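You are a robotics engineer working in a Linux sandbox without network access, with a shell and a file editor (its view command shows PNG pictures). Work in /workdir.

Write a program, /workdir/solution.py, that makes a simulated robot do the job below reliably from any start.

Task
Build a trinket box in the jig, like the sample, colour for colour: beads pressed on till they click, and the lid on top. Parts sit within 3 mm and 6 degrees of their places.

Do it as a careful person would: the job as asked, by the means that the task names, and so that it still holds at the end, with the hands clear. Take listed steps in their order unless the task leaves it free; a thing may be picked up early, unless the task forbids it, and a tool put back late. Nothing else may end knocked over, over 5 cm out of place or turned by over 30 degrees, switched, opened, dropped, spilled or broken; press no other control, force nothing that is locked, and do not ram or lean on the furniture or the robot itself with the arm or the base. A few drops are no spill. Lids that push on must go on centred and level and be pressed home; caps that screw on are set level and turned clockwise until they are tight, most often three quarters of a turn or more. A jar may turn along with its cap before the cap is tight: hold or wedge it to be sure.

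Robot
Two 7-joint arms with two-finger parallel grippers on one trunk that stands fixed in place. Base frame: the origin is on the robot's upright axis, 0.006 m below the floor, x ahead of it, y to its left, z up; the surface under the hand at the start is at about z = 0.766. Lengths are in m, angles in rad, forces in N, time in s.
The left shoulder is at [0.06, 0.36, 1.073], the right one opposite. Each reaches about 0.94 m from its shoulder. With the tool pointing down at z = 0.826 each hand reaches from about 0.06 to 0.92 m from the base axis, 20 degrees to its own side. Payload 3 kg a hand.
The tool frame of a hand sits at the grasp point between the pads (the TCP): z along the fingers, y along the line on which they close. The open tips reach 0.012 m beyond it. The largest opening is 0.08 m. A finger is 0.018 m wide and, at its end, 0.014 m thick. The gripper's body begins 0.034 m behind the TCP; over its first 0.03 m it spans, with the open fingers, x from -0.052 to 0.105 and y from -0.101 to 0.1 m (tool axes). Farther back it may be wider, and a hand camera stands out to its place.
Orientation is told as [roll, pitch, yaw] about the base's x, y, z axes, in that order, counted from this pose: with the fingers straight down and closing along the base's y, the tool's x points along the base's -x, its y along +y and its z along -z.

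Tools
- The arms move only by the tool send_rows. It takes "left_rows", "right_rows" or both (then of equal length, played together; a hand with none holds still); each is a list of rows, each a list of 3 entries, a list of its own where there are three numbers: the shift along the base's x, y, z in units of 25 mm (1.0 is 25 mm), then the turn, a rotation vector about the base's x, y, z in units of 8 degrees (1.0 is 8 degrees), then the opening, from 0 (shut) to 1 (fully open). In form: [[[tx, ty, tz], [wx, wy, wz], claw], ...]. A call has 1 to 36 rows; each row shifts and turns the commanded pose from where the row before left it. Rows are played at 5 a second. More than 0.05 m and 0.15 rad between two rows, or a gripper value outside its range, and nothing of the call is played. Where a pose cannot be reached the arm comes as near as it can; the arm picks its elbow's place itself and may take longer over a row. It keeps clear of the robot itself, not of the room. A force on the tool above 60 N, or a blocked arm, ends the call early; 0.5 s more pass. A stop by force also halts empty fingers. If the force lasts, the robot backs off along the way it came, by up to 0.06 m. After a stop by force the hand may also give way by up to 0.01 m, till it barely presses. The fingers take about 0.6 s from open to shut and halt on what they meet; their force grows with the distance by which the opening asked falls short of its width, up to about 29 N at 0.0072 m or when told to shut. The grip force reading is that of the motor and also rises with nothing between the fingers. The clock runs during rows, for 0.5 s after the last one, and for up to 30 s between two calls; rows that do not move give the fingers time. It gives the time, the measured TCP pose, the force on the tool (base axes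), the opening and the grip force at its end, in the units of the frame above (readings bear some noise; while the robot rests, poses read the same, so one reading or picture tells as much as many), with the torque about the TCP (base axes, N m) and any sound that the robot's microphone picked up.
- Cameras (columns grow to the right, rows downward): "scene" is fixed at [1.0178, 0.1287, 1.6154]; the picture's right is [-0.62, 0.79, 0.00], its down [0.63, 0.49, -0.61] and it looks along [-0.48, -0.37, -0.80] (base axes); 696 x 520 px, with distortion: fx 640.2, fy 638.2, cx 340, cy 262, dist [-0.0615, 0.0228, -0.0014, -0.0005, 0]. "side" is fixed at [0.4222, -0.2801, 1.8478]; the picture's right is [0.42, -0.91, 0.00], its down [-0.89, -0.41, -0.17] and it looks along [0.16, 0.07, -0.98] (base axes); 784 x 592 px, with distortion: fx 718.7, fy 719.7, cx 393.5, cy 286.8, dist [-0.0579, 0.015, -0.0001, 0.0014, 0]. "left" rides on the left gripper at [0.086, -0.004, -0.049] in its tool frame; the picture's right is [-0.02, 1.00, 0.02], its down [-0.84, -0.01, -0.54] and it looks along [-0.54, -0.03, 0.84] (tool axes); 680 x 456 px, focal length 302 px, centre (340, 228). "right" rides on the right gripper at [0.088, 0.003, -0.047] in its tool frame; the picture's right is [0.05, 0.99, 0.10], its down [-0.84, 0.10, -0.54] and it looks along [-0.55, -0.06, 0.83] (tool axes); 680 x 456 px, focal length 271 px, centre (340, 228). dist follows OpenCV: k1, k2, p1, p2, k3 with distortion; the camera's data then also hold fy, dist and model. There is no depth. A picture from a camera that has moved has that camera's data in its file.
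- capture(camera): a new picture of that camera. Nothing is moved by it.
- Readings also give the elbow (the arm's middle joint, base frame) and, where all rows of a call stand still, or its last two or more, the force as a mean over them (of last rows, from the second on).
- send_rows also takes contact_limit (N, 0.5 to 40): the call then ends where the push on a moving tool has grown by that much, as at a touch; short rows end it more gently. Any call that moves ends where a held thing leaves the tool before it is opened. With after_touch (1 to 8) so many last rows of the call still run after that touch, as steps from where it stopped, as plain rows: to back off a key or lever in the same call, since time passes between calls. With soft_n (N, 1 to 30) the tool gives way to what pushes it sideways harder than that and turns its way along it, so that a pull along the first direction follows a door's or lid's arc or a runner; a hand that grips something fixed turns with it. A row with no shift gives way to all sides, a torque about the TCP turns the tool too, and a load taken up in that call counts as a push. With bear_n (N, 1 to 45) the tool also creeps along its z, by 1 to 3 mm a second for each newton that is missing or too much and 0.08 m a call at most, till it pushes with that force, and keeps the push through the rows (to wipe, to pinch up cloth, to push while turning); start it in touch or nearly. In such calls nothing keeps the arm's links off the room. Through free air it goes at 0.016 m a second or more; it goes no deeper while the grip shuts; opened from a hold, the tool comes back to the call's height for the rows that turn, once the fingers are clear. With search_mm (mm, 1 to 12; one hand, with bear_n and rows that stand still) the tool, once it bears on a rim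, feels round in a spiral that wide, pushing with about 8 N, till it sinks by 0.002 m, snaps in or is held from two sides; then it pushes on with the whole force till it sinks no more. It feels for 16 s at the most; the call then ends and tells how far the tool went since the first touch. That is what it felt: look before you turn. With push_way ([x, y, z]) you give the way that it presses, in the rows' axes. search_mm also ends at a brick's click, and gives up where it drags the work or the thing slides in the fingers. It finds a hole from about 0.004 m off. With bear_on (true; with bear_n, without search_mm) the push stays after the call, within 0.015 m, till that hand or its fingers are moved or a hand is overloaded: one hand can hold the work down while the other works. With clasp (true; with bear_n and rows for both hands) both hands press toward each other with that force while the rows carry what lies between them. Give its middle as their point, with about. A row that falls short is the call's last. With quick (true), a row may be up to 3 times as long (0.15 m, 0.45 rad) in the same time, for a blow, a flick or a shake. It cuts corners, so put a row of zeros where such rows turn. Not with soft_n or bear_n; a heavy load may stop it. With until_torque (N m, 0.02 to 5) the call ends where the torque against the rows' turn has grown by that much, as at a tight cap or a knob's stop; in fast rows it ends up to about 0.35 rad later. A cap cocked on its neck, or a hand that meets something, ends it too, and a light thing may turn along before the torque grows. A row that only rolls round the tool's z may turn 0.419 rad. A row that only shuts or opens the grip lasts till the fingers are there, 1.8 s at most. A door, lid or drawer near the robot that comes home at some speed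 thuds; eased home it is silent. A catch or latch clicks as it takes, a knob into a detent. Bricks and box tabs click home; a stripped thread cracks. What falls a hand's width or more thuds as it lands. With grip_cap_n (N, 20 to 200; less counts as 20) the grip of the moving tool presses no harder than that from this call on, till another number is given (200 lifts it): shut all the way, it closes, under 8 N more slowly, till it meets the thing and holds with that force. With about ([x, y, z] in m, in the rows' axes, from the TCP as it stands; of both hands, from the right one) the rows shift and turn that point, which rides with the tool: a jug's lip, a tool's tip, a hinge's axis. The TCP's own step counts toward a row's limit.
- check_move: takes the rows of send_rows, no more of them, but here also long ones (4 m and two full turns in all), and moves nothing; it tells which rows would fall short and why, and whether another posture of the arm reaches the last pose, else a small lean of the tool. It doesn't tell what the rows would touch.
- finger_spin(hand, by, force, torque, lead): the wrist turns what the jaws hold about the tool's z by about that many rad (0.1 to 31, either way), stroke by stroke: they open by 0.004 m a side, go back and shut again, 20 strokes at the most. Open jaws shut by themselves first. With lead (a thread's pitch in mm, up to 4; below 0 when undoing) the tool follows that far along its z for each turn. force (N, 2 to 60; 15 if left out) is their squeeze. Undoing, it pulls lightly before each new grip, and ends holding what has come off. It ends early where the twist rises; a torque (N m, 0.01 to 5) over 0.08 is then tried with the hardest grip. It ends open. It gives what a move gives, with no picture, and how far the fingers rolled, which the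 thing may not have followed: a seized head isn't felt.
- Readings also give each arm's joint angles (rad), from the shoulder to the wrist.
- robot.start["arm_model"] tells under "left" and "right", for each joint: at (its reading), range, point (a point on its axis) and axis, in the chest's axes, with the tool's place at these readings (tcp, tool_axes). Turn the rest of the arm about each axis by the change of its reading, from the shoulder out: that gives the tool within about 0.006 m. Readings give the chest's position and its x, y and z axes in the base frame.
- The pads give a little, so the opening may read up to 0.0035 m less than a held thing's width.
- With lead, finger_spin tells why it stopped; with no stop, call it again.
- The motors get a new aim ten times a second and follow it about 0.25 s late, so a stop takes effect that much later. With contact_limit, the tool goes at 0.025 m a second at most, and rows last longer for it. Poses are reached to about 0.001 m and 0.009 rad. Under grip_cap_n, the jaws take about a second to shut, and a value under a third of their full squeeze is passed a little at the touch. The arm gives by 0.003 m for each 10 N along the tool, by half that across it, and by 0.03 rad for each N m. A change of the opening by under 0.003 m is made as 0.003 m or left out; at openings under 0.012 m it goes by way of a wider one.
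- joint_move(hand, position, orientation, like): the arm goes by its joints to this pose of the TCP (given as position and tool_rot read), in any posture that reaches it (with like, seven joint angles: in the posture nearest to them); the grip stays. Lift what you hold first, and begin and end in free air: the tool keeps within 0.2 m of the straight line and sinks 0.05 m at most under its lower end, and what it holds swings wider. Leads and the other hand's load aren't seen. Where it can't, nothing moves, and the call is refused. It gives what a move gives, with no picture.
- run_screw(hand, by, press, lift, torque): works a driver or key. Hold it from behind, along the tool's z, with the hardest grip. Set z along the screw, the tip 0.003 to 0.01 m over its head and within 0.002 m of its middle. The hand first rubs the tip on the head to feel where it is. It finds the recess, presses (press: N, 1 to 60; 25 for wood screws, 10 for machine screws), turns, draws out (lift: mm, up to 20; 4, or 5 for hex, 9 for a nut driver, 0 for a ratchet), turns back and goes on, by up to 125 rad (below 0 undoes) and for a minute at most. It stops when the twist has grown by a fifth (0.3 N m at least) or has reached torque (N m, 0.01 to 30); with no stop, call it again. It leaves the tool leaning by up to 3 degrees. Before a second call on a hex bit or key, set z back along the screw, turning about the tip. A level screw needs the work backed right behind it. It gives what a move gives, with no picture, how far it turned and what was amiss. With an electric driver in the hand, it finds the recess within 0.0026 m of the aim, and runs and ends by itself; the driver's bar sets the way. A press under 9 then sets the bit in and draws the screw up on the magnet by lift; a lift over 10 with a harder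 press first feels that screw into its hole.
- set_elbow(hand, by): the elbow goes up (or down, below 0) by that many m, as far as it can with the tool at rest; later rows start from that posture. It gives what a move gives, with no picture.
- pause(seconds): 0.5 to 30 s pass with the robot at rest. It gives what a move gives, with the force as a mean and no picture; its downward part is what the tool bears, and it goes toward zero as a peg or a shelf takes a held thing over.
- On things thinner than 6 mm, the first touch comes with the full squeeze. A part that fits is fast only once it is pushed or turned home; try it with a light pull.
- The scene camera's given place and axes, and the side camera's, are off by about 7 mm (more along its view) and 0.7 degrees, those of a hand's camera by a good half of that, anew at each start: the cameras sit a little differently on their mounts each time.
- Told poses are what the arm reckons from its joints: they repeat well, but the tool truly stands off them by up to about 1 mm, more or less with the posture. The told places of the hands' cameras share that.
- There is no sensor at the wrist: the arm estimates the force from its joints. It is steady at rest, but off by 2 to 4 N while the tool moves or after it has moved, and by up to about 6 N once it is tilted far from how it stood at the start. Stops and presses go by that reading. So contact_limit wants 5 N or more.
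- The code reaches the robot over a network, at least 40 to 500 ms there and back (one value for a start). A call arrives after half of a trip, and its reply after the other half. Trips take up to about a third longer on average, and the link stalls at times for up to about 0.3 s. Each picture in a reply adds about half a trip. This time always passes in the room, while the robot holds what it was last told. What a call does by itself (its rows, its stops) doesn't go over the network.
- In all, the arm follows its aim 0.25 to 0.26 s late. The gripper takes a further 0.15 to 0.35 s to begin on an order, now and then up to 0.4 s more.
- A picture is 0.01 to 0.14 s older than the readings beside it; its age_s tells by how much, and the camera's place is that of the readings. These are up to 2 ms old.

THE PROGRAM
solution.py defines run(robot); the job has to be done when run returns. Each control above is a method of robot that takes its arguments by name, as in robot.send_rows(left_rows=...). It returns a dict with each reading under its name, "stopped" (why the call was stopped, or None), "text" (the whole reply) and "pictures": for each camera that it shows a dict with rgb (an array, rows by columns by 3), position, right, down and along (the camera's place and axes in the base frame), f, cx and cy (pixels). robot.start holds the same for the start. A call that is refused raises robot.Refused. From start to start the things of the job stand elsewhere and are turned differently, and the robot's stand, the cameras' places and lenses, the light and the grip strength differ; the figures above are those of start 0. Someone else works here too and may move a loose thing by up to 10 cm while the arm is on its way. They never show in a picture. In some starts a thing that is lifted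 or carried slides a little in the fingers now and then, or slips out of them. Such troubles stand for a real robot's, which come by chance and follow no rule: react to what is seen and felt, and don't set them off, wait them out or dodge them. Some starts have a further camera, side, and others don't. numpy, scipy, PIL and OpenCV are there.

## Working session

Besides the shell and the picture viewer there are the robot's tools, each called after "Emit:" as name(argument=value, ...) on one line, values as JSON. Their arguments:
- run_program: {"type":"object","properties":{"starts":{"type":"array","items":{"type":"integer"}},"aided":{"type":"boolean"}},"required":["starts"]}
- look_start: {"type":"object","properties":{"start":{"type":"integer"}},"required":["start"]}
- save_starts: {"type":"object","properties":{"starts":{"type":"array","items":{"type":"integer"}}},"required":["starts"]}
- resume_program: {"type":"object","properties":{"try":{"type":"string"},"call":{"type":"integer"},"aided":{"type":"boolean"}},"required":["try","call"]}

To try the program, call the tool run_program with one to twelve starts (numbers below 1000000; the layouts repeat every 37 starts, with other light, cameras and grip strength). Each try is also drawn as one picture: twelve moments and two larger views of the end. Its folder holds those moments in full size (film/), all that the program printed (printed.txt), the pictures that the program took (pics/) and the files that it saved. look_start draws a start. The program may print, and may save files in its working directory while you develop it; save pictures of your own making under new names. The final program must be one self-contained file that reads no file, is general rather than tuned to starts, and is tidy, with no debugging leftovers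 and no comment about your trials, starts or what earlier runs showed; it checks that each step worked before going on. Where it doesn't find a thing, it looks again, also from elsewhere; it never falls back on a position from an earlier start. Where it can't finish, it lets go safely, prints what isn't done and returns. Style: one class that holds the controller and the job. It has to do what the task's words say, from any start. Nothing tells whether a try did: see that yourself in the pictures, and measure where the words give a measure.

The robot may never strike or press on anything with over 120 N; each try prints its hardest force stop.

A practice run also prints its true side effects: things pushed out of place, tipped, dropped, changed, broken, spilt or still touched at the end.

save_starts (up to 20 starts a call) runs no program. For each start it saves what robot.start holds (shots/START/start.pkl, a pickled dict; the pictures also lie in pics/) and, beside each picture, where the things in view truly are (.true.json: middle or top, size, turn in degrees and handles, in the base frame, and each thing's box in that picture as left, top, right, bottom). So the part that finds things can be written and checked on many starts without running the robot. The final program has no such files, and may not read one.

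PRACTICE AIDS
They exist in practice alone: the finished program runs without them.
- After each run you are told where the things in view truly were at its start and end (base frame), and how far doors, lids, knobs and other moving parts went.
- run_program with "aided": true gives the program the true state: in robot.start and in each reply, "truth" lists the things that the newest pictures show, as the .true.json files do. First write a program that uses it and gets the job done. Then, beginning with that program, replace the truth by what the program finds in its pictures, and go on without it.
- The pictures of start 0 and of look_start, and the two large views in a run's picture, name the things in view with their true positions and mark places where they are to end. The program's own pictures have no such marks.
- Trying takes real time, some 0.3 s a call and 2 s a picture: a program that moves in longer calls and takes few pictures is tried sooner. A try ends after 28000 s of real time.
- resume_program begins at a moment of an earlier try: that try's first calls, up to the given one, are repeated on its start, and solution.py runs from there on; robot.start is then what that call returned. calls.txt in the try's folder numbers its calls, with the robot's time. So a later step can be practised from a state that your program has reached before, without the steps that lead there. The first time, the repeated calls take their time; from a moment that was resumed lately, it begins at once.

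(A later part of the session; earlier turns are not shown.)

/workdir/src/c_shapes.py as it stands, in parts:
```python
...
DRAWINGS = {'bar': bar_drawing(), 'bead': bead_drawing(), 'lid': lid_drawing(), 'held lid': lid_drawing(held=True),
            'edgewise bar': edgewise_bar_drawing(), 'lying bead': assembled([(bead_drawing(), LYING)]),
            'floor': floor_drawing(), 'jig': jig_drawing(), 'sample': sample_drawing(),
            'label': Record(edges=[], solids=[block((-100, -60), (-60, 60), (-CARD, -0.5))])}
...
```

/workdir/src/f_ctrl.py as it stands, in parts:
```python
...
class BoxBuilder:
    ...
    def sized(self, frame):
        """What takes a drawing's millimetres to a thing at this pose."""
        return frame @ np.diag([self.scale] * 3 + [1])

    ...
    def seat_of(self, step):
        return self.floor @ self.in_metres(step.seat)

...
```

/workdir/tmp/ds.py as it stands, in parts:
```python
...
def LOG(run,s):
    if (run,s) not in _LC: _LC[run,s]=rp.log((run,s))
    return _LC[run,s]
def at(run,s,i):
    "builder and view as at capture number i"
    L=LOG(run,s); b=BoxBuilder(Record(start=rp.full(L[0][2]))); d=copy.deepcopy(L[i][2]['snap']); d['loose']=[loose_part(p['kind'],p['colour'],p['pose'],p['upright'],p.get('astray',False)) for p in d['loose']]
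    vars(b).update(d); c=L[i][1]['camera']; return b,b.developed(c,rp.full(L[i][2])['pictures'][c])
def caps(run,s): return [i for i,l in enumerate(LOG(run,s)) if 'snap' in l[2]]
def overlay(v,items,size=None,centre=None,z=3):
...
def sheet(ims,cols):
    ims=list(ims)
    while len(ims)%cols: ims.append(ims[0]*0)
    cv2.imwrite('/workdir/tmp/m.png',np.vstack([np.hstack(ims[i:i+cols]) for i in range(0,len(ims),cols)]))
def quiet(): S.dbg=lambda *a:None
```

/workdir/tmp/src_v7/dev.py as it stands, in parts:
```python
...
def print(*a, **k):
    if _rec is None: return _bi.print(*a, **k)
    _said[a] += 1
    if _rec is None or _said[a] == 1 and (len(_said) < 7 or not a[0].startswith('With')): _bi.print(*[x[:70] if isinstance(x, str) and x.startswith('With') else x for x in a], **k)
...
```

Emit:
run_program(starts=[115,122,125,128,129,130,131,132,133,135,151,150], aided=true)

```text
start 115: the program ran to its end; ended at 795 s after 278 calls; force stops 0; side effects: tb floor was pushed out of place; picture: runs/026_start115/film.png
truly, at the start (base frame, m): purple drilled bar middle [0.887, -0.316, 0.764], turned -102.0 degrees; purple drilled bar middle [0.846, -0.389, 0.764], turned -84.0 degrees; plain drilled bar middle [0.781, 0.031, 0.764], turned 65.0 degrees; plain drilled bar middle [0.829, 0.094, 0.764], turned -19.0 degrees; green drilled bar middle [0.665, -0.013, 0.764], turned -157.0 degrees; green drilled bar middle [0.75, 0.138, 0.764], turned 4.0 degrees; pink drilled bar middle [0.82, -0.219, 0.764], turned -173.0 degrees; pink drilled bar middle [0.746, -0.458, 0.764], turned 134.0 degrees; knobbed stick lid middle [0.706, -0.256, 0.772], turned -94.0 degrees; corner bead middle [0.712, 0.098, 0.766], turned -170.0 degrees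; corner bead middle [0.656, -0.075, 0.766], turned 103.0 degrees; corner bead middle [0.711, -0.166, 0.766], turned -26.0 degrees; corner bead middle [0.619, 0.119, 0.766], turned -51.0 degrees; sample trinket box middle [0.751, 0.242, 0.803], turned -83.0 degrees; cotton rag middle [0.735, 0.489, 0.759], its own corners [[0.568, 0.597, 0.76], [0.621, 0.342, 0.761], [0.882, 0.39, 0.759], [0.83, 0.644, 0.761]], 100% lying open
truly, at the end (base frame, m): purple drilled bar middle [0.887, -0.316, 0.764], turned -102.0 degrees; purple drilled bar middle [0.738, -0.33, 0.781], turned 180.0 degrees; plain drilled bar middle [0.781, 0.031, 0.764], turned 65.0 degrees; plain drilled bar middle [0.829, 0.094, 0.764], turned -19.0 degrees; green drilled bar middle [0.665, -0.013, 0.764], turned -157.0 degrees; green drilled bar middle [0.75, 0.138, 0.764], turned 4.0 degrees; pink drilled bar middle [0.821, -0.218, 0.764], turned -174.0 degrees; pink drilled bar middle [0.735, -0.467, 0.764], turned 145.0 degrees; knobbed stick lid middle [0.643, -0.222, 0.772], turned -139.0 degrees; corner bead middle [0.712, 0.098, 0.766], turned -170.0 degrees; corner bead middle [0.656, -0.075, 0.766], turned 103.0 degrees; corner bead middle [0.711, -0.166, 0.766], turned -26.0 degrees; corner bead middle [0.619, 0.119, 0.766], turned -51.0 degrees; dowelled stick floor middle [0.738, -0.375, 0.794], turned 0.0 degrees
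With the purple bar: the bar is not as it was.
With the purple bar: the bar is not in its place.
Not done: the box lacks purple bar, purple bar, plain bar, plain bar, green bar, green bar, pink bar, pink bar, bead, bead, bead, bead, lid.
real 1055 cpu 209

start 122: the program ran to its end; ended at 978 s after 429 calls; force stops 0; side effects: none; picture: runs/026_start122/film.png
truly, at the start (base frame, m): purple drilled bar middle [0.836, 0.056, 0.765], turned -94.0 degrees; purple drilled bar middle [0.694, -0.391, 0.765], turned -14.0 degrees; plain drilled bar middle [0.843, -0.36, 0.765], turned -32.0 degrees; plain drilled bar middle [0.718, 0.069, 0.765], turned -59.0 degrees; green drilled bar middle [0.881, -0.056, 0.765], turned 178.0 degrees; green drilled bar middle [0.859, -0.473, 0.765], turned -152.0 degrees; pink drilled bar middle [0.709, -0.175, 0.765], turned -160.0 degrees; pink drilled bar middle [0.846, -0.274, 0.765], turned -7.0 degrees; knobbed stick lid middle [0.705, -0.308, 0.773], turned -89.0 degrees; corner bead middle [0.649, 0.006, 0.767], turned -171.0 degrees; corner bead middle [0.733, -0.004, 0.767], turned 160.0 degrees; corner bead middle [0.697, -0.095, 0.767], turned 177.0 degrees; corner bead middle [0.691, -0.048, 0.767], turned 100.0 degrees; dowelled stick floor middle [0.833, -0.13, 0.795], turned -91.0 degrees; sample trinket box middle [0.807, 0.223, 0.804], turned -56.0 degrees
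truly, at the end (base frame, m): purple drilled bar middle [0.789, -0.129, 0.782], turned -92.0 degrees; purple drilled bar middle [0.877, -0.133, 0.782], turned -92.0 degrees; plain drilled bar middle [0.831, -0.175, 0.793], turned -2.0 degrees; plain drilled bar middle [0.834, -0.087, 0.793], turned 178.0 degrees; green drilled bar middle [0.789, -0.129, 0.804], turned 88.0 degrees; green drilled bar middle [0.877, -0.133, 0.804], turned -92.0 degrees; pink drilled bar middle [0.831, -0.175, 0.815], turned -2.0 degrees; pink drilled bar middle [0.834, -0.087, 0.815], turned 178.0 degrees; knobbed stick lid middle [0.832, -0.13, 0.829], turned 88.0 degrees; corner bead middle [0.787, -0.174, 0.829], turned 21.0 degrees; corner bead middle [0.879, -0.088, 0.829], turned 64.0 degrees; corner bead middle [0.875, -0.177, 0.829], turned 5.0 degrees; corner bead middle [0.79, -0.085, 0.829], turned -70.0 degrees
All parts are in their places.
real 1374 cpu 110

start 125: the program ran to its end; ended at 767 s after 370 calls; force stops 0; side effects: none; picture: runs/026_start125/film.png
truly, at the start (base frame, m): purple drilled bar middle [0.758, -0.509, 0.767], turned -51.0 degrees; purple drilled bar middle [0.65, -0.156, 0.767], turned 70.0 degrees; plain drilled bar middle [0.686, 0.037, 0.767], turned 12.0 degrees; plain drilled bar middle [0.693, 0.1, 0.767], turned -17.0 degrees; green drilled bar middle [0.816, 0.082, 0.767], turned -156.0 degrees; green drilled bar middle [0.828, -0.395, 0.767], turned 66.0 degrees; pink drilled bar middle [0.823, -0.035, 0.767], turned -15.0 degrees; pink drilled bar middle [0.792, -0.368, 0.767], turned 80.0 degrees; knobbed stick lid middle [0.708, -0.36, 0.776], turned -93.0 degrees; corner bead middle [0.62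, -0.088, 0.769], turned 62.0 degrees; corner bead middle [0.655, -0.016, 0.769], turned -18.0 degrees; corner bead middle [0.751, -0.006, 0.769], turned 133.0 degrees; corner bead middle [0.67, -0.074, 0.769], turned 163.0 degrees; sample trinket box middle [0.79, 0.198, 0.806], turned -84.0 degrees
truly, at the end (base frame, m): purple drilled bar middle [0.738, -0.148, 0.784], turned -98.0 degrees; purple drilled bar middle [0.827, -0.159, 0.784], turned -97.0 degrees; plain drilled bar middle [0.777, -0.198, 0.795], turned -8.0 degrees; plain drilled bar middle [0.789, -0.109, 0.795], turned 173.0 degrees; green drilled bar middle [0.738, -0.148, 0.806], turned 83.0 degrees; green drilled bar middle [0.827, -0.16, 0.806], turned 83.0 degrees; pink drilled bar middle [0.789, -0.109, 0.817], turned -8.0 degrees; pink drilled bar middle [0.777, -0.198, 0.817], turned -7.0 degrees; knobbed stick lid middle [0.783, -0.153, 0.832], turned -97.0 degrees; corner bead middle [0.732, -0.192, 0.832], turned -140.0 degrees; corner bead middle [0.744, -0.103, 0.832], turned 154.0 degrees; corner bead middle [0.833, -0.115, 0.832], turned -8.0 degrees; corner bead middle [0.822, -0.204, 0.832], turned -35.0 degrees
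All parts are in their places.
real 1097 cpu 89

start 128: the program ran to its end; ended at 981 s after 424 calls; force stops 0; side effects: none; picture: runs/026_start128/film.png
truly, at the start (base frame, m): purple drilled bar middle [0.679, 0.201, 0.766], turned -152.0 degrees; purple drilled bar middle [0.876, -0.122, 0.766], turned -17.0 degrees; plain drilled bar middle [0.888, -0.213, 0.766], turned 45.0 degrees; plain drilled bar middle [0.805, 0.236, 0.766], turned 6.0 degrees; green drilled bar middle [0.799, 0.185, 0.766], turned -19.0 degrees; green drilled bar middle [0.819, -0.313, 0.766], turned 147.0 degrees; pink drilled bar middle [0.688, -0.015, 0.766], turned -91.0 degrees; pink drilled bar middle [0.763, -0.151, 0.766], turned 103.0 degrees; knobbed stick lid middle [0.694, -0.229, 0.775], turned -88.0 degrees; corner bead middle [0.716, 0.088, 0.768], turned 130.0 degrees; corner bead middle [0.726, 0.142, 0.768], turned -122.0 degrees; corner bead middle [0.622, 0.256, 0.768], turned -100.0 degrees; corner bead middle [0.812, 0.091, 0.768], turned 56.0 degrees; sample trinket box middle [0.758, 0.334, 0.807], turned -73.0 degrees; dowelled stick floor middle [0.829, -0.007, 0.797], turned -85.0 degrees; cotton rag middle [0.748, 0.576, 0.761], its own corners [[0.579, 0.68, 0.761], [0.637, 0.426, 0.762], [0.897, 0.479, 0.761], [0.84, 0.732, 0.762]], 100% lying open
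truly, at the end (base frame, m): purple drilled bar middle [0.783, -0.01, 0.783], turned -85.0 degrees; purple drilled bar middle [0.876, -0.002, 0.783], turned 95.0 degrees; plain drilled bar middle [0.834, -0.053, 0.795], turned 5.0 degrees; plain drilled bar middle [0.825, 0.041, 0.795], turned 5.0 degrees; green drilled bar middle [0.783, -0.011, 0.807], turned -85.0 degrees; green drilled bar middle [0.876, -0.002, 0.807], turned -85.0 degrees; pink drilled bar middle [0.825, 0.041, 0.819], turned -175.0 degrees; pink drilled bar middle [0.834, -0.053, 0.819], turned -175.0 degrees; knobbed stick lid middle [0.831, -0.006, 0.834], turned 95.0 degrees; corner bead middle [0.881, -0.049, 0.834], turned 176.0 degrees; corner bead middle [0.778, 0.037, 0.834], turned 71.0 degrees; corner bead middle [0.787, -0.057, 0.834], turned 160.0 degrees; corner bead middle [0.872, 0.045, 0.834], turned 140.0 degrees
All parts are in their places.
real 1380 cpu 111

start 129: the program ran to its end; ended at 1096 s after 486 calls; force stops 0; side effects: none; picture: runs/026_start129/film.png
truly, at the start (base frame, m): purple drilled bar middle [0.518, -0.246, 0.756], turned 77.0 degrees; purple drilled bar middle [0.655, 0.09, 0.756], turned -179.0 degrees; plain drilled bar middle [0.706, 0.033, 0.756], turned -3.0 degrees; plain drilled bar middle [0.741, -0.227, 0.756], turned 10.0 degrees; green drilled bar middle [0.64, -0.362, 0.756], turned 8.0 degrees; green drilled bar middle [0.541, -0.02, 0.756], turned 172.0 degrees; pink drilled bar middle [0.683, -0.059, 0.756], turned -179.0 degrees; pink drilled bar middle [0.611, -0.459, 0.756], turned -62.0 degrees; knobbed stick lid middle [0.724, -0.51, 0.764], turned 3.0 degrees; corner bead middle [0.597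, 0.045, 0.758], turned 34.0 degrees; corner bead middle [0.548, -0.075, 0.758], turned 51.0 degrees; corner bead middle [0.501, -0.09, 0.758], turned -81.0 degrees; corner bead middle [0.491, -0.187, 0.758], turned 75.0 degrees; sample trinket box middle [0.63, 0.192, 0.795], turned -81.0 degrees; dowelled stick floor middle [0.659, -0.15, 0.786], turned -91.0 degrees; wood chip middle [0.856, -0.531, 0.828], turned -116.0 degrees
truly, at the end (base frame, m): purple drilled bar middle [0.703, -0.149, 0.772], turned 89.0 degrees; purple drilled bar middle [0.614, -0.148, 0.772], turned 89.0 degrees; plain drilled bar middle [0.659, -0.105, 0.783], turned -1.0 degrees; plain drilled bar middle [0.658, -0.193, 0.783], turned -1.0 degrees; green drilled bar middle [0.614, -0.148, 0.794], turned 89.0 degrees; green drilled bar middle [0.703, -0.149, 0.794], turned -91.0 degrees; pink drilled bar middle [0.659, -0.104, 0.806], turned 179.0 degrees; pink drilled bar middle [0.658, -0.193, 0.806], turned -1.0 degrees; knobbed stick lid middle [0.658, -0.149, 0.82], turned -91.0 degrees; corner bead middle [0.704, -0.105, 0.82], turned 30.0 degrees; corner bead middle [0.702, -0.194, 0.82], turned -111.0 degrees; corner bead middle [0.615, -0.104, 0.82], turned -69.0 degrees; corner bead middle [0.613, -0.193, 0.82], turned 67.0 degrees; cotton rag middle [0.638, 0.438, 0.751], its own corners [[0.481, 0.559, 0.752], [0.513, 0.301, 0.753], [0.777, 0.326, 0.751], [0.746, 0.584, 0.753]], 100% lying open; sample trinket box middle [0.63, 0.192, 0.795], turned -81.0 degrees
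With the bead: the left arm was stopped: stopped in row 15 (left hand)
With the lid: the lid is not as it was.
With the lid: no lid can be taken.
With the lid: the right arm was stopped: stopped in row 8 (right hand)
All parts are in their places.
real 1489 cpu 154

start 130: the program ran to its end; ended at 842 s after 356 calls; force stops 0; side effects: none; picture: runs/026_start130/film.png
truly, at the start (base frame, m): purple drilled bar middle [0.787, -0.444, 0.761], turned -14.0 degrees; purple drilled bar middle [0.646, -0.532, 0.761], turned 127.0 degrees; plain drilled bar middle [0.784, -0.572, 0.761], turned -72.0 degrees; plain drilled bar middle [0.8, -0.33, 0.761], turned 13.0 degrees; green drilled bar middle [0.766, -0.069, 0.761], turned 7.0 degrees; green drilled bar middle [0.829, -0.016, 0.761], turned 177.0 degrees; pink drilled bar middle [0.659, -0.257, 0.761], turned 53.0 degrees; pink drilled bar middle [0.801, 0.028, 0.761], turned 13.0 degrees; knobbed stick lid middle [0.632, -0.399, 0.77], turned -93.0 degrees; corner bead middle [0.659, 0.019, 0.763], turned -37.0 degrees; corner bead middle [0.681, -0.054, 0.763], turned -77.0 degrees; corner bead middle [0.694, -0.12, 0.763], turned 125.0 degrees; corner bead middle [0.726, 0.0, 0.763], turned 31.0 degrees; sample trinket box middle [0.782, 0.136, 0.802], turned -91.0 degrees
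truly, at the end (base frame, m): purple drilled bar middle [0.835, -0.214, 0.778], turned -93.0 degrees; purple drilled bar middle [0.742, -0.208, 0.778], turned 87.0 degrees; plain drilled bar middle [0.791, -0.164, 0.79], turned 177.0 degrees; plain drilled bar middle [0.786, -0.258, 0.79], turned -3.0 degrees; green drilled bar middle [0.836, -0.214, 0.802], turned 87.0 degrees; green drilled bar middle [0.742, -0.208, 0.802], turned 87.0 degrees; pink drilled bar middle [0.786, -0.258, 0.814], turned -3.0 degrees; pink drilled bar middle [0.792, -0.164, 0.814], turned -3.0 degrees; knobbed stick lid middle [0.79, -0.211, 0.829], turned 87.0 degrees; corner bead middle [0.739, -0.255, 0.829], turned 141.0 degrees; corner bead middle [0.833, -0.261, 0.829], turned 100.0 degrees; corner bead middle [0.838, -0.167, 0.829], turned -28.0 degrees; corner bead middle [0.744, -0.161, 0.829], turned -3.0 degrees
All parts are in their places.
real 1179 cpu 108

start 131: the program ran to its end; ended at 1531 s after 625 calls; force stops 0; side effects: none; picture: runs/026_start131/film.png
truly, at the start (base frame, m): purple drilled bar middle [0.63, -0.09, 0.771], turned 32.0 degrees; purple drilled bar middle [0.812, -0.254, 0.771], turned 32.0 degrees; plain drilled bar middle [0.847, -0.441, 0.771], turned 38.0 degrees; plain drilled bar middle [0.799, -0.326, 0.771], turned 3.0 degrees; green drilled bar middle [0.662, 0.04, 0.771], turned 65.0 degrees; green drilled bar middle [0.768, 0.046, 0.771], turned -50.0 degrees; pink drilled bar middle [0.758, 0.172, 0.771], turned 10.0 degrees; pink drilled bar middle [0.824, -0.176, 0.771], turned 174.0 degrees; knobbed stick lid middle [0.62, -0.287, 0.779], turned -96.0 degrees; corner bead middle [0.62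, 0.03, 0.773], turned -167.0 degrees; corner bead middle [0.594, 0.124, 0.773], turned -92.0 degrees; corner bead middle [0.676, -0.198, 0.773], turned -42.0 degrees; corner bead middle [0.737, 0.01, 0.773], turned -46.0 degrees; sample trinket box middle [0.728, 0.272, 0.81], turned -64.0 degrees; dowelled stick floor middle [0.766, -0.082, 0.8], turned -89.0 degrees
truly, at the end (base frame, m): purple drilled bar middle [0.721, -0.081, 0.787], turned 89.0 degrees; purple drilled bar middle [0.81, -0.083, 0.787], turned -91.0 degrees; plain drilled bar middle [0.766, -0.038, 0.798], turned -1.0 degrees; plain drilled bar middle [0.765, -0.127, 0.798], turned -1.0 degrees; green drilled bar middle [0.81, -0.083, 0.81], turned -91.0 degrees; green drilled bar middle [0.721, -0.082, 0.81], turned -91.0 degrees; pink drilled bar middle [0.766, -0.038, 0.821], turned 179.0 degrees; pink drilled bar middle [0.764, -0.127, 0.821], turned -1.0 degrees; knobbed stick lid middle [0.765, -0.082, 0.836], turned -91.0 degrees; corner bead middle [0.811, -0.038, 0.835], turned -167.0 degrees; corner bead middle [0.72, -0.126, 0.835], turned -111.0 degrees; corner bead middle [0.809, -0.127, 0.835], turned 134.0 degrees; corner bead middle [0.721, -0.037, 0.835], turned 154.0 degrees
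With the bead: the right arm was stopped: stopped in row 10 (right han
With the bead: the bead is not as it was.
With the bead: the right arm was stopped: stopped in row 5 (right hand
All parts are in their places.
real 1835 cpu 176

start 132: the program ran to its end; ended at 953 s after 406 calls; force stops 0; side effects: none; picture: runs/026_start132/film.png
truly, at the start (base frame, m): purple drilled bar middle [0.643, -0.091, 0.766], turned 7.0 degrees; purple drilled bar middle [0.743, -0.339, 0.766], turned 48.0 degrees; plain drilled bar middle [0.602, -0.369, 0.766], turned -1.0 degrees; plain drilled bar middle [0.521, 0.001, 0.766], turned 112.0 degrees; green drilled bar middle [0.56, -0.195, 0.766], turned -104.0 degrees; green drilled bar middle [0.731, -0.512, 0.766], turned 148.0 degrees; pink drilled bar middle [0.689, -0.03, 0.766], turned 3.0 degrees; pink drilled bar middle [0.626, -0.558, 0.766], turned 97.0 degrees; knobbed stick lid middle [0.553, -0.455, 0.774], turned 80.0 degrees; corner bead middle [0.561, -0.312, 0.768], turned 13.0 degrees; corner bead middle [0.525, -0.07, 0.768], turned -103.0 degrees; corner bead middle [0.515, -0.31, 0.768], turned -104.0 degrees; corner bead middle [0.509, -0.201, 0.768], turned -162.0 degrees; sample trinket box middle [0.648, 0.121, 0.804], turned -36.0 degrees; dowelled stick floor middle [0.664, -0.229, 0.795], turned -94.0 degrees; pen stand with a star middle [0.843, -0.242, 0.801], turned -135.0 degrees
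truly, at the end (base frame, m): purple drilled bar middle [0.709, -0.23, 0.782], turned 88.0 degrees; purple drilled bar middle [0.62, -0.227, 0.782], turned -92.0 degrees; plain drilled bar middle [0.666, -0.184, 0.793], turned 178.0 degrees; plain drilled bar middle [0.662, -0.273, 0.793], turned -3.0 degrees; green drilled bar middle [0.62, -0.227, 0.804], turned -93.0 degrees; green drilled bar middle [0.709, -0.231, 0.804], turned -92.0 degrees; pink drilled bar middle [0.666, -0.184, 0.815], turned -2.0 degrees; pink drilled bar middle [0.662, -0.273, 0.815], turned 177.0 degrees; knobbed stick lid middle [0.664, -0.229, 0.83], turned 88.0 degrees; corner bead middle [0.707, -0.275, 0.83], turned 11.0 degrees; corner bead middle [0.711, -0.186, 0.83], turned 86.0 degrees; corner bead middle [0.618, -0.271, 0.83], turned -107.0 degrees; corner bead middle [0.621, -0.182, 0.83], turned -20.0 degrees; cotton rag middle [0.674, 0.359, 0.761], its own corners [[0.523, 0.488, 0.761], [0.541, 0.228, 0.762], [0.806, 0.24, 0.761], [0.789, 0.499, 0.762]], 100% lying open; dowelled stick floor middle [0.664, -0.229, 0.795], turned -92.0 degrees
All parts are in their places.
real 1290 cpu 96

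start 133: the program ran to its end; ended at 964 s after 433 calls; force stops 0; side effects: none; picture: runs/026_start133/film.png
truly, at the start (base frame, m): purple drilled bar middle [0.556, 0.005, 0.772], turned -106.0 degrees; purple drilled bar middle [0.648, -0.306, 0.772], turned -168.0 degrees; plain drilled bar middle [0.702, -0.063, 0.772], turned -160.0 degrees; plain drilled bar middle [0.648, -0.464, 0.772], turned -127.0 degrees; green drilled bar middle [0.66, 0.055, 0.772], turned -162.0 degrees; green drilled bar middle [0.66, -0.26, 0.772], turned -161.0 degrees; pink drilled bar middle [0.702, -0.35, 0.772], turned 159.0 degrees; pink drilled bar middle [0.65, 0.098, 0.772], turned -179.0 degrees; knobbed stick lid middle [0.776, -0.478, 0.781], turned 36.0 degrees; corner bead middle [0.588, -0.061, 0.774], turned -126.0 degrees; corner bead middle [0.556, -0.095, 0.774], turned -106.0 degrees; corner bead middle [0.701, 0.006, 0.774], turned 12.0 degrees; corner bead middle [0.571, -0.355, 0.774], turned -163.0 degrees; sample trinket box middle [0.692, 0.184, 0.812], turned -95.0 degrees; dowelled stick floor middle [0.719, -0.165, 0.803], turned -91.0 degrees
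truly, at the end (base frame, m): purple drilled bar middle [0.672, -0.164, 0.789], turned -91.0 degrees; purple drilled bar middle [0.764, -0.165, 0.789], turned -91.0 degrees; plain drilled bar middle [0.719, -0.118, 0.801], turned 180.0 degrees; plain drilled bar middle [0.718, -0.21, 0.801], turned 179.0 degrees; green drilled bar middle [0.672, -0.163, 0.812], turned 89.0 degrees; green drilled bar middle [0.765, -0.164, 0.812], turned 89.0 degrees; pink drilled bar middle [0.718, -0.21, 0.824], turned -1.0 degrees; pink drilled bar middle [0.719, -0.117, 0.824], turned -1.0 degrees; knobbed stick lid middle [0.719, -0.164, 0.839], turned 89.0 degrees; corner bead middle [0.764, -0.211, 0.839], turned 54.0 degrees; corner bead middle [0.672, -0.117, 0.839], turned 135.0 degrees; corner bead middle [0.765, -0.118, 0.839], turned 60.0 degrees; corner bead middle [0.672, -0.21, 0.839], turned -111.0 degrees; cotton rag middle [0.699, 0.423, 0.767], its own corners [[0.541, 0.544, 0.768], [0.573, 0.286, 0.768], [0.837, 0.311, 0.767], [0.807, 0.568, 0.768]], 100% lying open
With the pink bar: the bar is not as it was.
With the bead: the left arm was stopped: stopped in row 9 (left hand):
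All parts are in their places.
real 1336 cpu 110

start 135: the program ran to its end; ended at 938 s after 392 calls; force stops 0; side effects: none; picture: runs/026_start135/film.png
truly, at the start (base frame, m): purple drilled bar middle [0.637, -0.435, 0.766], turned 153.0 degrees; purple drilled bar middle [0.675, -0.31, 0.766], turned -116.0 degrees; plain drilled bar middle [0.784, -0.521, 0.766], turned 14.0 degrees; plain drilled bar middle [0.64, -0.096, 0.766], turned -92.0 degrees; green drilled bar middle [0.818, -0.123, 0.766], turned -169.0 degrees; green drilled bar middle [0.72, -0.045, 0.766], turned -172.0 degrees; pink drilled bar middle [0.786, -0.392, 0.766], turned 157.0 degrees; pink drilled bar middle [0.78, -0.174, 0.766], turned -12.0 degrees; knobbed stick lid middle [0.648, -0.552, 0.775], turned -169.0 degrees; corner bead middle [0.682, -0.214, 0.769], turned 125.0 degrees; corner bead middle [0.639, -0.183, 0.769], turned 124.0 degrees; corner bead middle [0.685, -0.132, 0.769], turned -44.0 degrees; corner bead middle [0.727, -0.097, 0.769], turned -65.0 degrees; sample trinket box middle [0.798, 0.089, 0.805], turned -99.0 degrees; dowelled stick floor middle [0.784, -0.263, 0.796], turned -95.0 degrees
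truly, at the end (base frame, m): purple drilled bar middle [0.827, -0.268, 0.783], turned -95.0 degrees; purple drilled bar middle [0.739, -0.26, 0.783], turned 84.0 degrees; plain drilled bar middle [0.779, -0.308, 0.794], turned -5.0 degrees; plain drilled bar middle [0.788, -0.219, 0.794], turned 175.0 degrees; green drilled bar middle [0.739, -0.26, 0.805], turned 84.0 degrees; green drilled bar middle [0.828, -0.268, 0.805], turned -96.0 degrees; pink drilled bar middle [0.779, -0.308, 0.816], turned -6.0 degrees; pink drilled bar middle [0.788, -0.22, 0.816], turned 174.0 degrees; knobbed stick lid middle [0.784, -0.264, 0.831], turned -95.0 degrees; corner bead middle [0.832, -0.224, 0.831], turned 163.0 degrees; corner bead middle [0.823, -0.312, 0.831], turned -75.0 degrees; corner bead middle [0.743, -0.215, 0.831], turned 131.0 degrees; corner bead middle [0.735, -0.304, 0.831], turned -107.0 degrees
All parts are in their places.
real 1398 cpu 90

start 151: the program ran to its end; ended at 1064 s after 468 calls; force stops 0; side effects: none; picture: runs/026_start151/film.png
truly, at the start (base frame, m): purple drilled bar middle [0.857, -0.041, 0.762], turned -25.0 degrees; purple drilled bar middle [0.607, -0.395, 0.762], turned 72.0 degrees; plain drilled bar middle [0.682, -0.153, 0.762], turned 31.0 degrees; plain drilled bar middle [0.664, -0.265, 0.762], turned -157.0 degrees; green drilled bar middle [0.76, -0.491, 0.762], turned -146.0 degrees; green drilled bar middle [0.774, -0.319, 0.762], turned 171.0 degrees; pink drilled bar middle [0.708, -0.045, 0.762], turned -121.0 degrees; pink drilled bar middle [0.782, -0.366, 0.762], turned -1.0 degrees; knobbed stick lid middle [0.675, -0.434, 0.771], turned -119.0 degrees; corner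 bead middle [0.739, 0.052, 0.764], turned 179.0 degrees; corner bead middle [0.762, -0.036, 0.764], turned 39.0 degrees; corner bead middle [0.651, -0.027, 0.764], turned -53.0 degrees; corner bead middle [0.705, 0.044, 0.764], turned -9.0 degrees; sample trinket box middle [0.801, 0.158, 0.802], turned -132.0 degrees; cotton rag middle [0.837, 0.398, 0.757], its own corners [[0.692, 0.534, 0.758], [0.699, 0.274, 0.758], [0.964, 0.273, 0.757], [0.959, 0.532, 0.758]], 100% lying open
truly, at the end (base frame, m): purple drilled bar middle [0.753, -0.182, 0.779], turned 84.0 degrees; purple drilled bar middle [0.845, -0.192, 0.779], turned -96.0 degrees; plain drilled bar middle [0.804, -0.141, 0.791], turned -6.0 degrees; plain drilled bar middle [0.794, -0.233, 0.791], turned 174.0 degrees; green drilled bar middle [0.753, -0.182, 0.802], turned -96.0 degrees; green drilled bar middle [0.845, -0.193, 0.802], turned 84.0 degrees; pink drilled bar middle [0.804, -0.141, 0.814], turned 174.0 degrees; pink drilled bar middle [0.794, -0.233, 0.814], turned -6.0 degrees; knobbed stick lid middle [0.798, -0.187, 0.829], turned -96.0 degrees; corner bead middle [0.748, -0.229, 0.829], turned 105.0 degrees; corner bead middle [0.85, -0.147, 0.829], turned 62.0 degrees; corner bead middle [0.84, -0.239, 0.829], turned -163.0 degrees; corner bead middle [0.758, -0.136, 0.829], turned -52.0 degrees
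With the bead: the right arm was stopped: stopped in row 13 (right han
All parts are in their places.
real 1481 cpu 108

start 150: the program ran to its end; ended at 932 s after 438 calls; force stops 0; side effects: none; picture: runs/026_start150/film.png
truly, at the start (base frame, m): purple drilled bar middle [0.751, -0.23, 0.77], turned 19.0 degrees; purple drilled bar middle [0.767, -0.011, 0.77], turned 133.0 degrees; plain drilled bar middle [0.82, -0.342, 0.77], turned -118.0 degrees; plain drilled bar middle [0.794, -0.527, 0.77], turned -71.0 degrees; green drilled bar middle [0.617, -0.067, 0.77], turned 57.0 degrees; green drilled bar middle [0.678, -0.072, 0.77], turned 85.0 degrees; pink drilled bar middle [0.708, 0.043, 0.77], turned 25.0 degrees; pink drilled bar middle [0.7, -0.469, 0.77], turned 3.0 degrees; knobbed stick lid middle [0.647, -0.35, 0.779], turned -104.0 degrees; corner bead middle [0.598, 0.086, 0.772], turned -90.0 degrees; corner bead middle [0.617, 0.05, 0.772], turned 16.0 degrees; corner bead middle [0.737, -0.35, 0.772], turned 55.0 degrees; corner bead middle [0.676, -0.222, 0.772], turned 60.0 degrees; sample trinket box middle [0.733, 0.214, 0.809], turned -85.0 degrees; dowelled stick floor middle [0.774, -0.134, 0.8], turned -87.0 degrees; cotton rag middle [0.712, 0.451, 0.765], its own corners [[0.547, 0.561, 0.766], [0.596, 0.305, 0.767], [0.858, 0.349, 0.765], [0.809, 0.604, 0.767]], 100% lying open
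truly, at the end (base frame, m): purple drilled bar middle [0.729, -0.135, 0.787], turned -87.0 degrees; purple drilled bar middle [0.818, -0.13, 0.787], turned -87.0 degrees; plain drilled bar middle [0.771, -0.088, 0.798], turned 3.0 degrees; plain drilled bar middle [0.776, -0.178, 0.798], turned -177.0 degrees; green drilled bar middle [0.729, -0.135, 0.809], turned 93.0 degrees; green drilled bar middle [0.818, -0.131, 0.809], turned -87.0 degrees; pink drilled bar middle [0.776, -0.177, 0.82], turned 3.0 degrees; pink drilled bar middle [0.771, -0.088, 0.82], turned 3.0 degrees; knobbed stick lid middle [0.774, -0.133, 0.835], turned -87.0 degrees; corner bead middle [0.731, -0.18, 0.835], turned -36.0 degrees; corner bead middle [0.726, -0.09, 0.835], turned -64.0 degrees; corner bead middle [0.821, -0.175, 0.835], turned -64.0 degrees; corner bead middle [0.816, -0.086, 0.835], turned -59.0 degrees; cotton rag middle [0.712, 0.451, 0.765], its own corners [[0.547, 0.561, 0.766], [0.596, 0.305, 0.767], [0.858, 0.349, 0.765], [0.809, 0.604, 0.767]], 100% lying open
With the plain bar: the bar is not as it was.
With the plain bar: the right arm was stopped: stopped in row 21 (righ
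With the green bar: the right arm was stopped: stopped in row 9 (right
All parts are in their places.
real 1284 cpu 107
```

```bash
cd /workdir/tmp; cat ../runs/026_start115/dbg.txt | sed -E 's/([0-9]\.[0-9]{3})[0-9]+/\1/g' | cut -c1-150 | head -60
```

```text
[13] calib left 0.846 [-3.403, 1.772, 5.757, -0.529, -0.010, -0.239, -3.298, 5.853, 3.607, 0.183, -0.041] [0.206, -0.339, 0.141, -0.078, -0.037, -0.05
[15] aim off [-1.0, -0.9, 1.3] [0.0, -0.1, -0.3]
[22] sample 0.96 [0.769, 0.243, 0.763] [[1.0, 0.0, 0.0, 0.0], [0.0, 0.0, 0.0, 0.0], [0.0, 0.0, 1.0, 0.0], [0.0, 0.0, 0.0, 0.0]]
[24] sample 0.96 [0.769, 0.243, 0.763] [[1.0, 0.0, 0.0, 0.0], [0.0, 1.0, 0.0, 0.0], [0.0, 0.0, 1.0, 0.0], [0.0, 0.0, 0.0, 1.0]]
[26] unwound None [-0.087, -0.668, -0.101, 2.801, -0.073, 1.009, -0.131]
[38] calib right 0.787 [-3.796, -1.098, 1.558, -0.164, 0.113, -0.326, 0.075, 3.844, -1.935, 0.375, 0.002] [-0.050, 0.011, 0.251, -0.004, 0.035, -0.126
[39] aim off [0.1, -1.1, 0.7] [0.0, -0.0, 0.2]
[44] ['purple', 'plain', 'green', 'pink'] [('lid', None), ('bar', 'purple'), ('bar', 'purple'), ('bar', 'pink'), ('bar', 'pink'), ('bead', None), ('ba
[46] plan 0 purple bar fit right (20, 2, 8, 0) 0.7 [0.846, -0.388] True False True
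[49] MISHAP the bar is not as it was
[55] plan 0 purple bar fit right (10, 2, 8, 0) 0.0 [0.791, -0.310] True False True
[60] gap 0.012 tool err [-0.266, -0.289, 0.136]
[62] in hand 0.89 [1.44, -0.02, -0.01] [-0.02, -1.35, -0.06]
[63] aim off [1.2, -0.3, 0.7] [0.2, -0.3, 0.2]
[64] in hand 0.9 [-0.29, -0.01, 0.51] [0.0, 0.58, 0.19]
[64] floor 0.74 [-0.45, -0.01, 0.21] -0.18
[66] in hand 0.87 [0.03, 0.02, -0.03] [0.03, 0.0, 0.0]
[66] floor 0.75 [-0.15, -0.25, 0.34] 0.07
[66] hover off [-0.24, 0.05, -0.04]
[69] in hand 0.89 [-0.07, -0.03, 0.02] [0.01, -0.02, -0.04]
[69] entered -0.0 [1.2, -0.8, 0.0] False
[73] floor 0.67 [0.34, 0.81, 0.04] 0.08
[73] seated 0.62 [3.0, -2.1, 0.1] -0.2
[74] aim off [1.1, -0.4, -0.3] [-0.3, -0.1, -0.2]
[75] floor 0.74 [0.66, -0.2, 0.11] -0.04
[75] seated 0.36 [0.7, -1.6, 0.0] -1.3
[77] floor 0.73 [-0.25, 0.03, 0.24] 0.09
[77] seated 0.4 [1.6, 4.3, -0.0] -2.2
[77] MISHAP the bar is not in its place
[80] floor 0.73 [-0.01, -0.01, 0.25] 0.01
[80] seated 0.4 [1.7, 4.3, -0.0] -2.2
[81] aim off [-1.1, 0.2, -0.6] [-0.1, 0.0, -0.1]
[82] floor 0.75 [0.26, 0.3, 0.13] -0.06
[82] seated 0.34 [0.8, -1.6, 0.0] -1.6
[84] floor 0.74 [-0.26, -0.39, 0.41] 0.05
[84] seated 0.45 [2.7, 4.3, -0.0] -2.2
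[92] stray bar purple 0.938 [0.850, -0.091, 0.797] 94.745 5.198
[92] plan 0 purple bar lay right (0, 2, 8, 0) 28.0 [0.85, -0.090] True True False
[93] aim off [-0.1, -1.3, -0.2] [0.2, 0.0, 0.3]
[97] gap 0.014 tool err [-0.858, 0.685, 0.242]
[99] in hand 0.71 [1.75, 0.16, -2.45] [0.01, 1.23, 0.33]
[101] in hand 0.62 [-0.72, -0.18, 0.55] [0.09, 0.5, -0.15]
[113] aim off [1.0, -0.7, 0.4] [-0.1, -0.1, 0.2]
[118] stray bar purple 0.921 [0.790, -0.365, 0.782] -0.826 0.813
[118] plan 0 purple bar lay right (0, 2, 8, 0) 24.0 [0.790, -0.365] True True False
[123] gap 0.012 tool err [0.744, -0.052, 0.221]
[125] in hand 0.75 [1.28, -0.47, -0.15] [0.06, 0.22, -0.21]
[127] in hand 0.74 [0.08, 0.0, -0.04] [0.01, -0.06, -0.04]
[133] aim off [1.1, 0.2, -0.6] [-0.2, 0.0, -0.1]
[135] aim off [-0.3, -0.6, -1.3] [0.2, -0.2, 0.1]
[143] aim off [0.9, -1.1, 0.7] [0.2, 0.2, -0.1]
[144] stray bar purple 0.923 [0.791, -0.365, 0.781] -0.855 1.254
[144] plan 0 purple bar lay right (0, 2, 8, 0) 24.0 [0.791, -0.365] True True False
[149] gap 0.012 tool err [0.349, 0.016, 0.693]
[151] in hand 0.71 [1.1, -0.38, 0.6] [0.11, 0.86, -0.17]
[153] in hand 0.73 [0.01, 0.04, 0.01] [0.04, -0.02, 0.01]
[163] aim off [0.2, -1.3, -0.2] [-0.1, -0.1, 0.0]
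[170] stray bar purple 0.927 [0.760, -0.367, 0.782] -0.57 0.839
[170] plan 0 purple bar lay right (0, 2, 8, 0) 24.0 [0.760, -0.367] True True False
[175] gap 0.012 tool err [-0.124, 0.226, -0.629]
```

View /workdir/runs/026_start115/film.png

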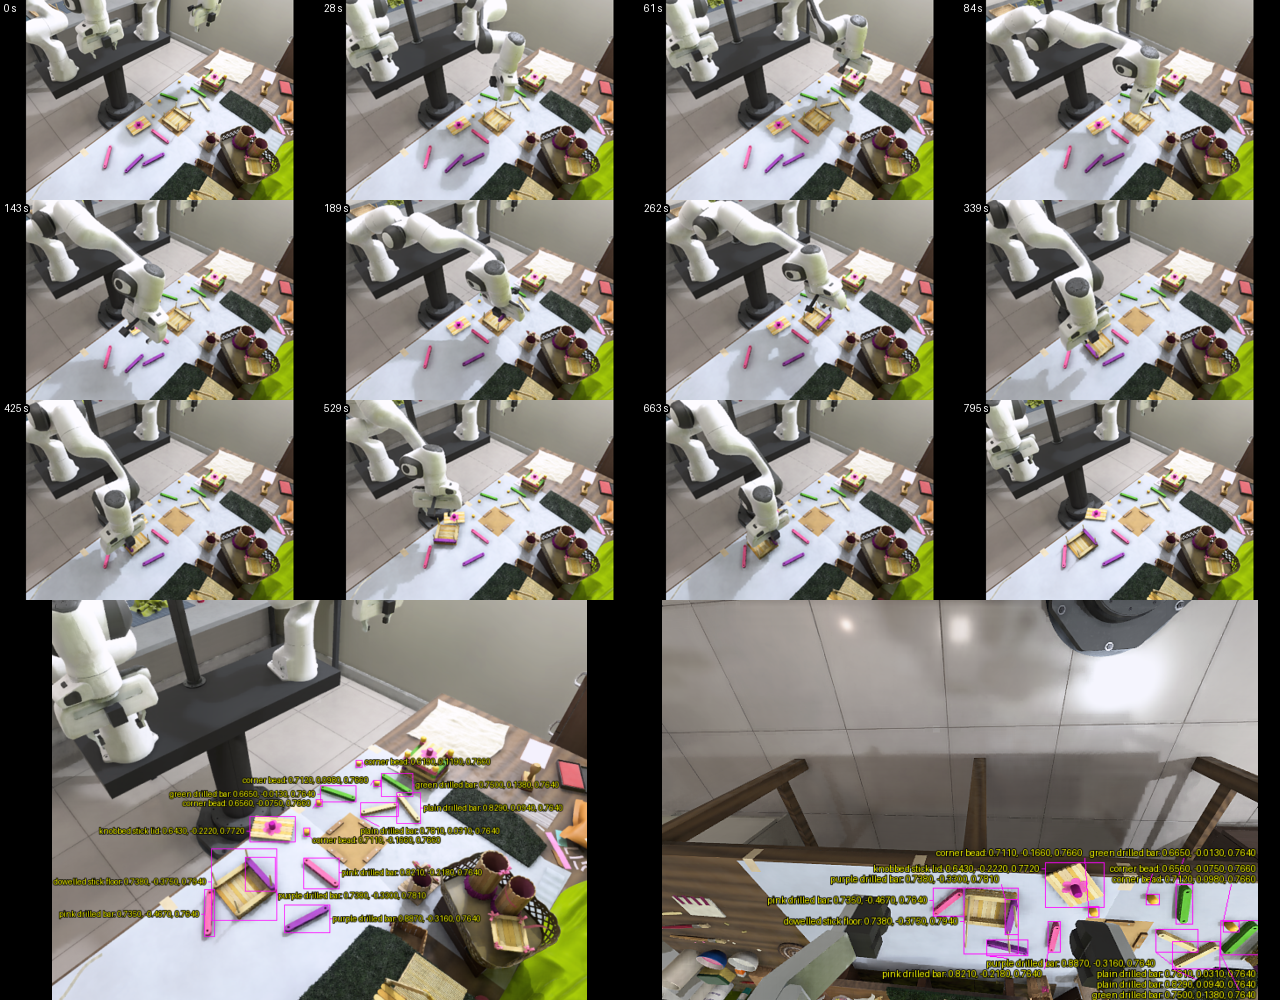

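```bash
cd /workdir/tmp && cat tt.py; cat > t51.py <<'E'
from ds import *
quiet()
L=LOG(26,115)
for i in (69,73,75,84,91):
    T=L[i][2].get('truth') or []
    for t in T:
        if ('purple' in t['name'] and t['middle'][1]>-0.2) or 'floor' in t['name']: print(i,{k:v for k,v in t.items() if k not in('box','handles')})
b,v=at(26,115,73); st=b.steps[0]; print(b.seat_of(st)[:3,3]*1000,b.scale)
ims=[]
for i in (73,75,77,86,88,90):
    if i not in caps(26,115): continue
    b,v=at(26,115,i); ims.append(overlay(v,[(DRAWINGS['bar'],b.sized(b.seat_of(st)))],(260,200),z=2))
sheet(ims,3)
E
python3 t51.py; grep -l "not in its place" ../runs/0{19,20,21,24,25,26}_*/dbg.txt; grep -c "plan.* True$" ../runs/0{19,20,21,24,25,26}_*/dbg.txt | grep -v ":0"
```

```text
# tt.py run start name i,i,.. : truth of things with name at these calls
from ds import *
L=LOG(int(sys.argv[1]),int(sys.argv[2])); last=set()
for i in map(int,sys.argv[4].split(',')):
    o=L[i][2]; now={(tuple(t['centre']),t['yaw'],t['tilt']) for t in o.get('truth',[]) if sys.argv[3] in t['name']}
    print(i,L[i][0][:4],o.get('right_position'),o.get('right_finger_gap'),o.get('heard'),*(now-last)); last=now or last
../runs/026_start115/dbg.txt
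../runs/019_start41/dbg.txt:2
../runs/019_start48/dbg.txt:2
../runs/020_start48/dbg.txt:2
../runs/020_start54/dbg.txt:2
../runs/021_start78/dbg.txt:3
../runs/024_start85/dbg.txt:2
../runs/025_start91/dbg.txt:4
../runs/026_start115/dbg.txt:2
../runs/026_start122/dbg.txt:2
../runs/026_start128/dbg.txt:2Traceback (most recent call last):
  File "/workdir/tmp/t51.py", line 7, in <module>
    if ('purple' in t['name'] and t['middle'][1]>-0.2) or 'floor' in t['name']: print(i,{k:v for k,v in t.items() if k not in('box','handles')})
                                  ~^^^^^^^^^^
KeyError: 'middle'
```

View /workdir/tmp/m.png

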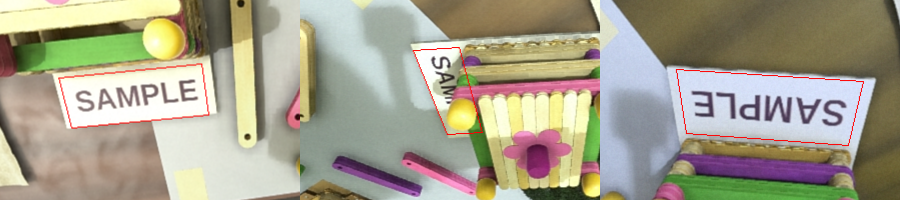

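```bash
cd /workdir/tmp && sed -i "s/t\['middle'\]/t['centre']/" t51.py && sed -i 's/(73,75,77,86,88,90)/(69,73,75,77,86,88)/' t51.py && python3 t51.py | cut -c1-250
```

```text
69 {'name': 'purple drilled bar', 'centre': [0.849, -0.09, 0.831], 'size': [0.106, 0.013, 0.011], 'yaw': 94.0, 'tilt': 8, 'foot_top_z': [0.824, 0.838]}
69 {'name': 'dowelled stick floor', 'centre': [0.806, -0.094, 0.794], 'size': [0.106, 0.106, 0.071], 'yaw': -86.0, 'tilt': 0, 'foot_top_z': [0.759, 0.829]}
73 {'name': 'purple drilled bar', 'centre': [0.85, -0.09, 0.796], 'size': [0.106, 0.013, 0.011], 'yaw': 94.0, 'tilt': 4, 'foot_top_z': [0.787, 0.805]}
73 {'name': 'dowelled stick floor', 'centre': [0.806, -0.094, 0.794], 'size': [0.106, 0.106, 0.071], 'yaw': -86.0, 'tilt': 0, 'foot_top_z': [0.759, 0.829]}
75 {'name': 'purple drilled bar', 'centre': [0.85, -0.09, 0.796], 'size': [0.106, 0.013, 0.011], 'yaw': 94.0, 'tilt': 4, 'foot_top_z': [0.787, 0.805]}
75 {'name': 'dowelled stick floor', 'centre': [0.806, -0.094, 0.794], 'size': [0.106, 0.106, 0.071], 'yaw': -86.0, 'tilt': 0, 'foot_top_z': [0.759, 0.829]}
84 {'name': 'purple drilled bar', 'centre': [0.85, -0.09, 0.796], 'size': [0.106, 0.013, 0.011], 'yaw': 94.0, 'tilt': 4, 'foot_top_z': [0.787, 0.805]}
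84 {'name': 'dowelled stick floor', 'centre': [0.806, -0.094, 0.794], 'size': [0.106, 0.106, 0.071], 'yaw': -86.0, 'tilt': 0, 'foot_top_z': [0.759, 0.829]}
91 {'name': 'purple drilled bar', 'centre': [0.85, -0.09, 0.796], 'size': [0.106, 0.013, 0.011], 'yaw': 94.0, 'tilt': 4, 'foot_top_z': [0.787, 0.805]}
91 {'name': 'dowelled stick floor', 'centre': [0.806, -0.094, 0.794], 'size': [0.106, 0.106, 0.071], 'yaw': -86.0, 'tilt': 0, 'foot_top_z': [0.759, 0.829]}
[849.91 -91.15 775.61] 0.0009324851190638598
```

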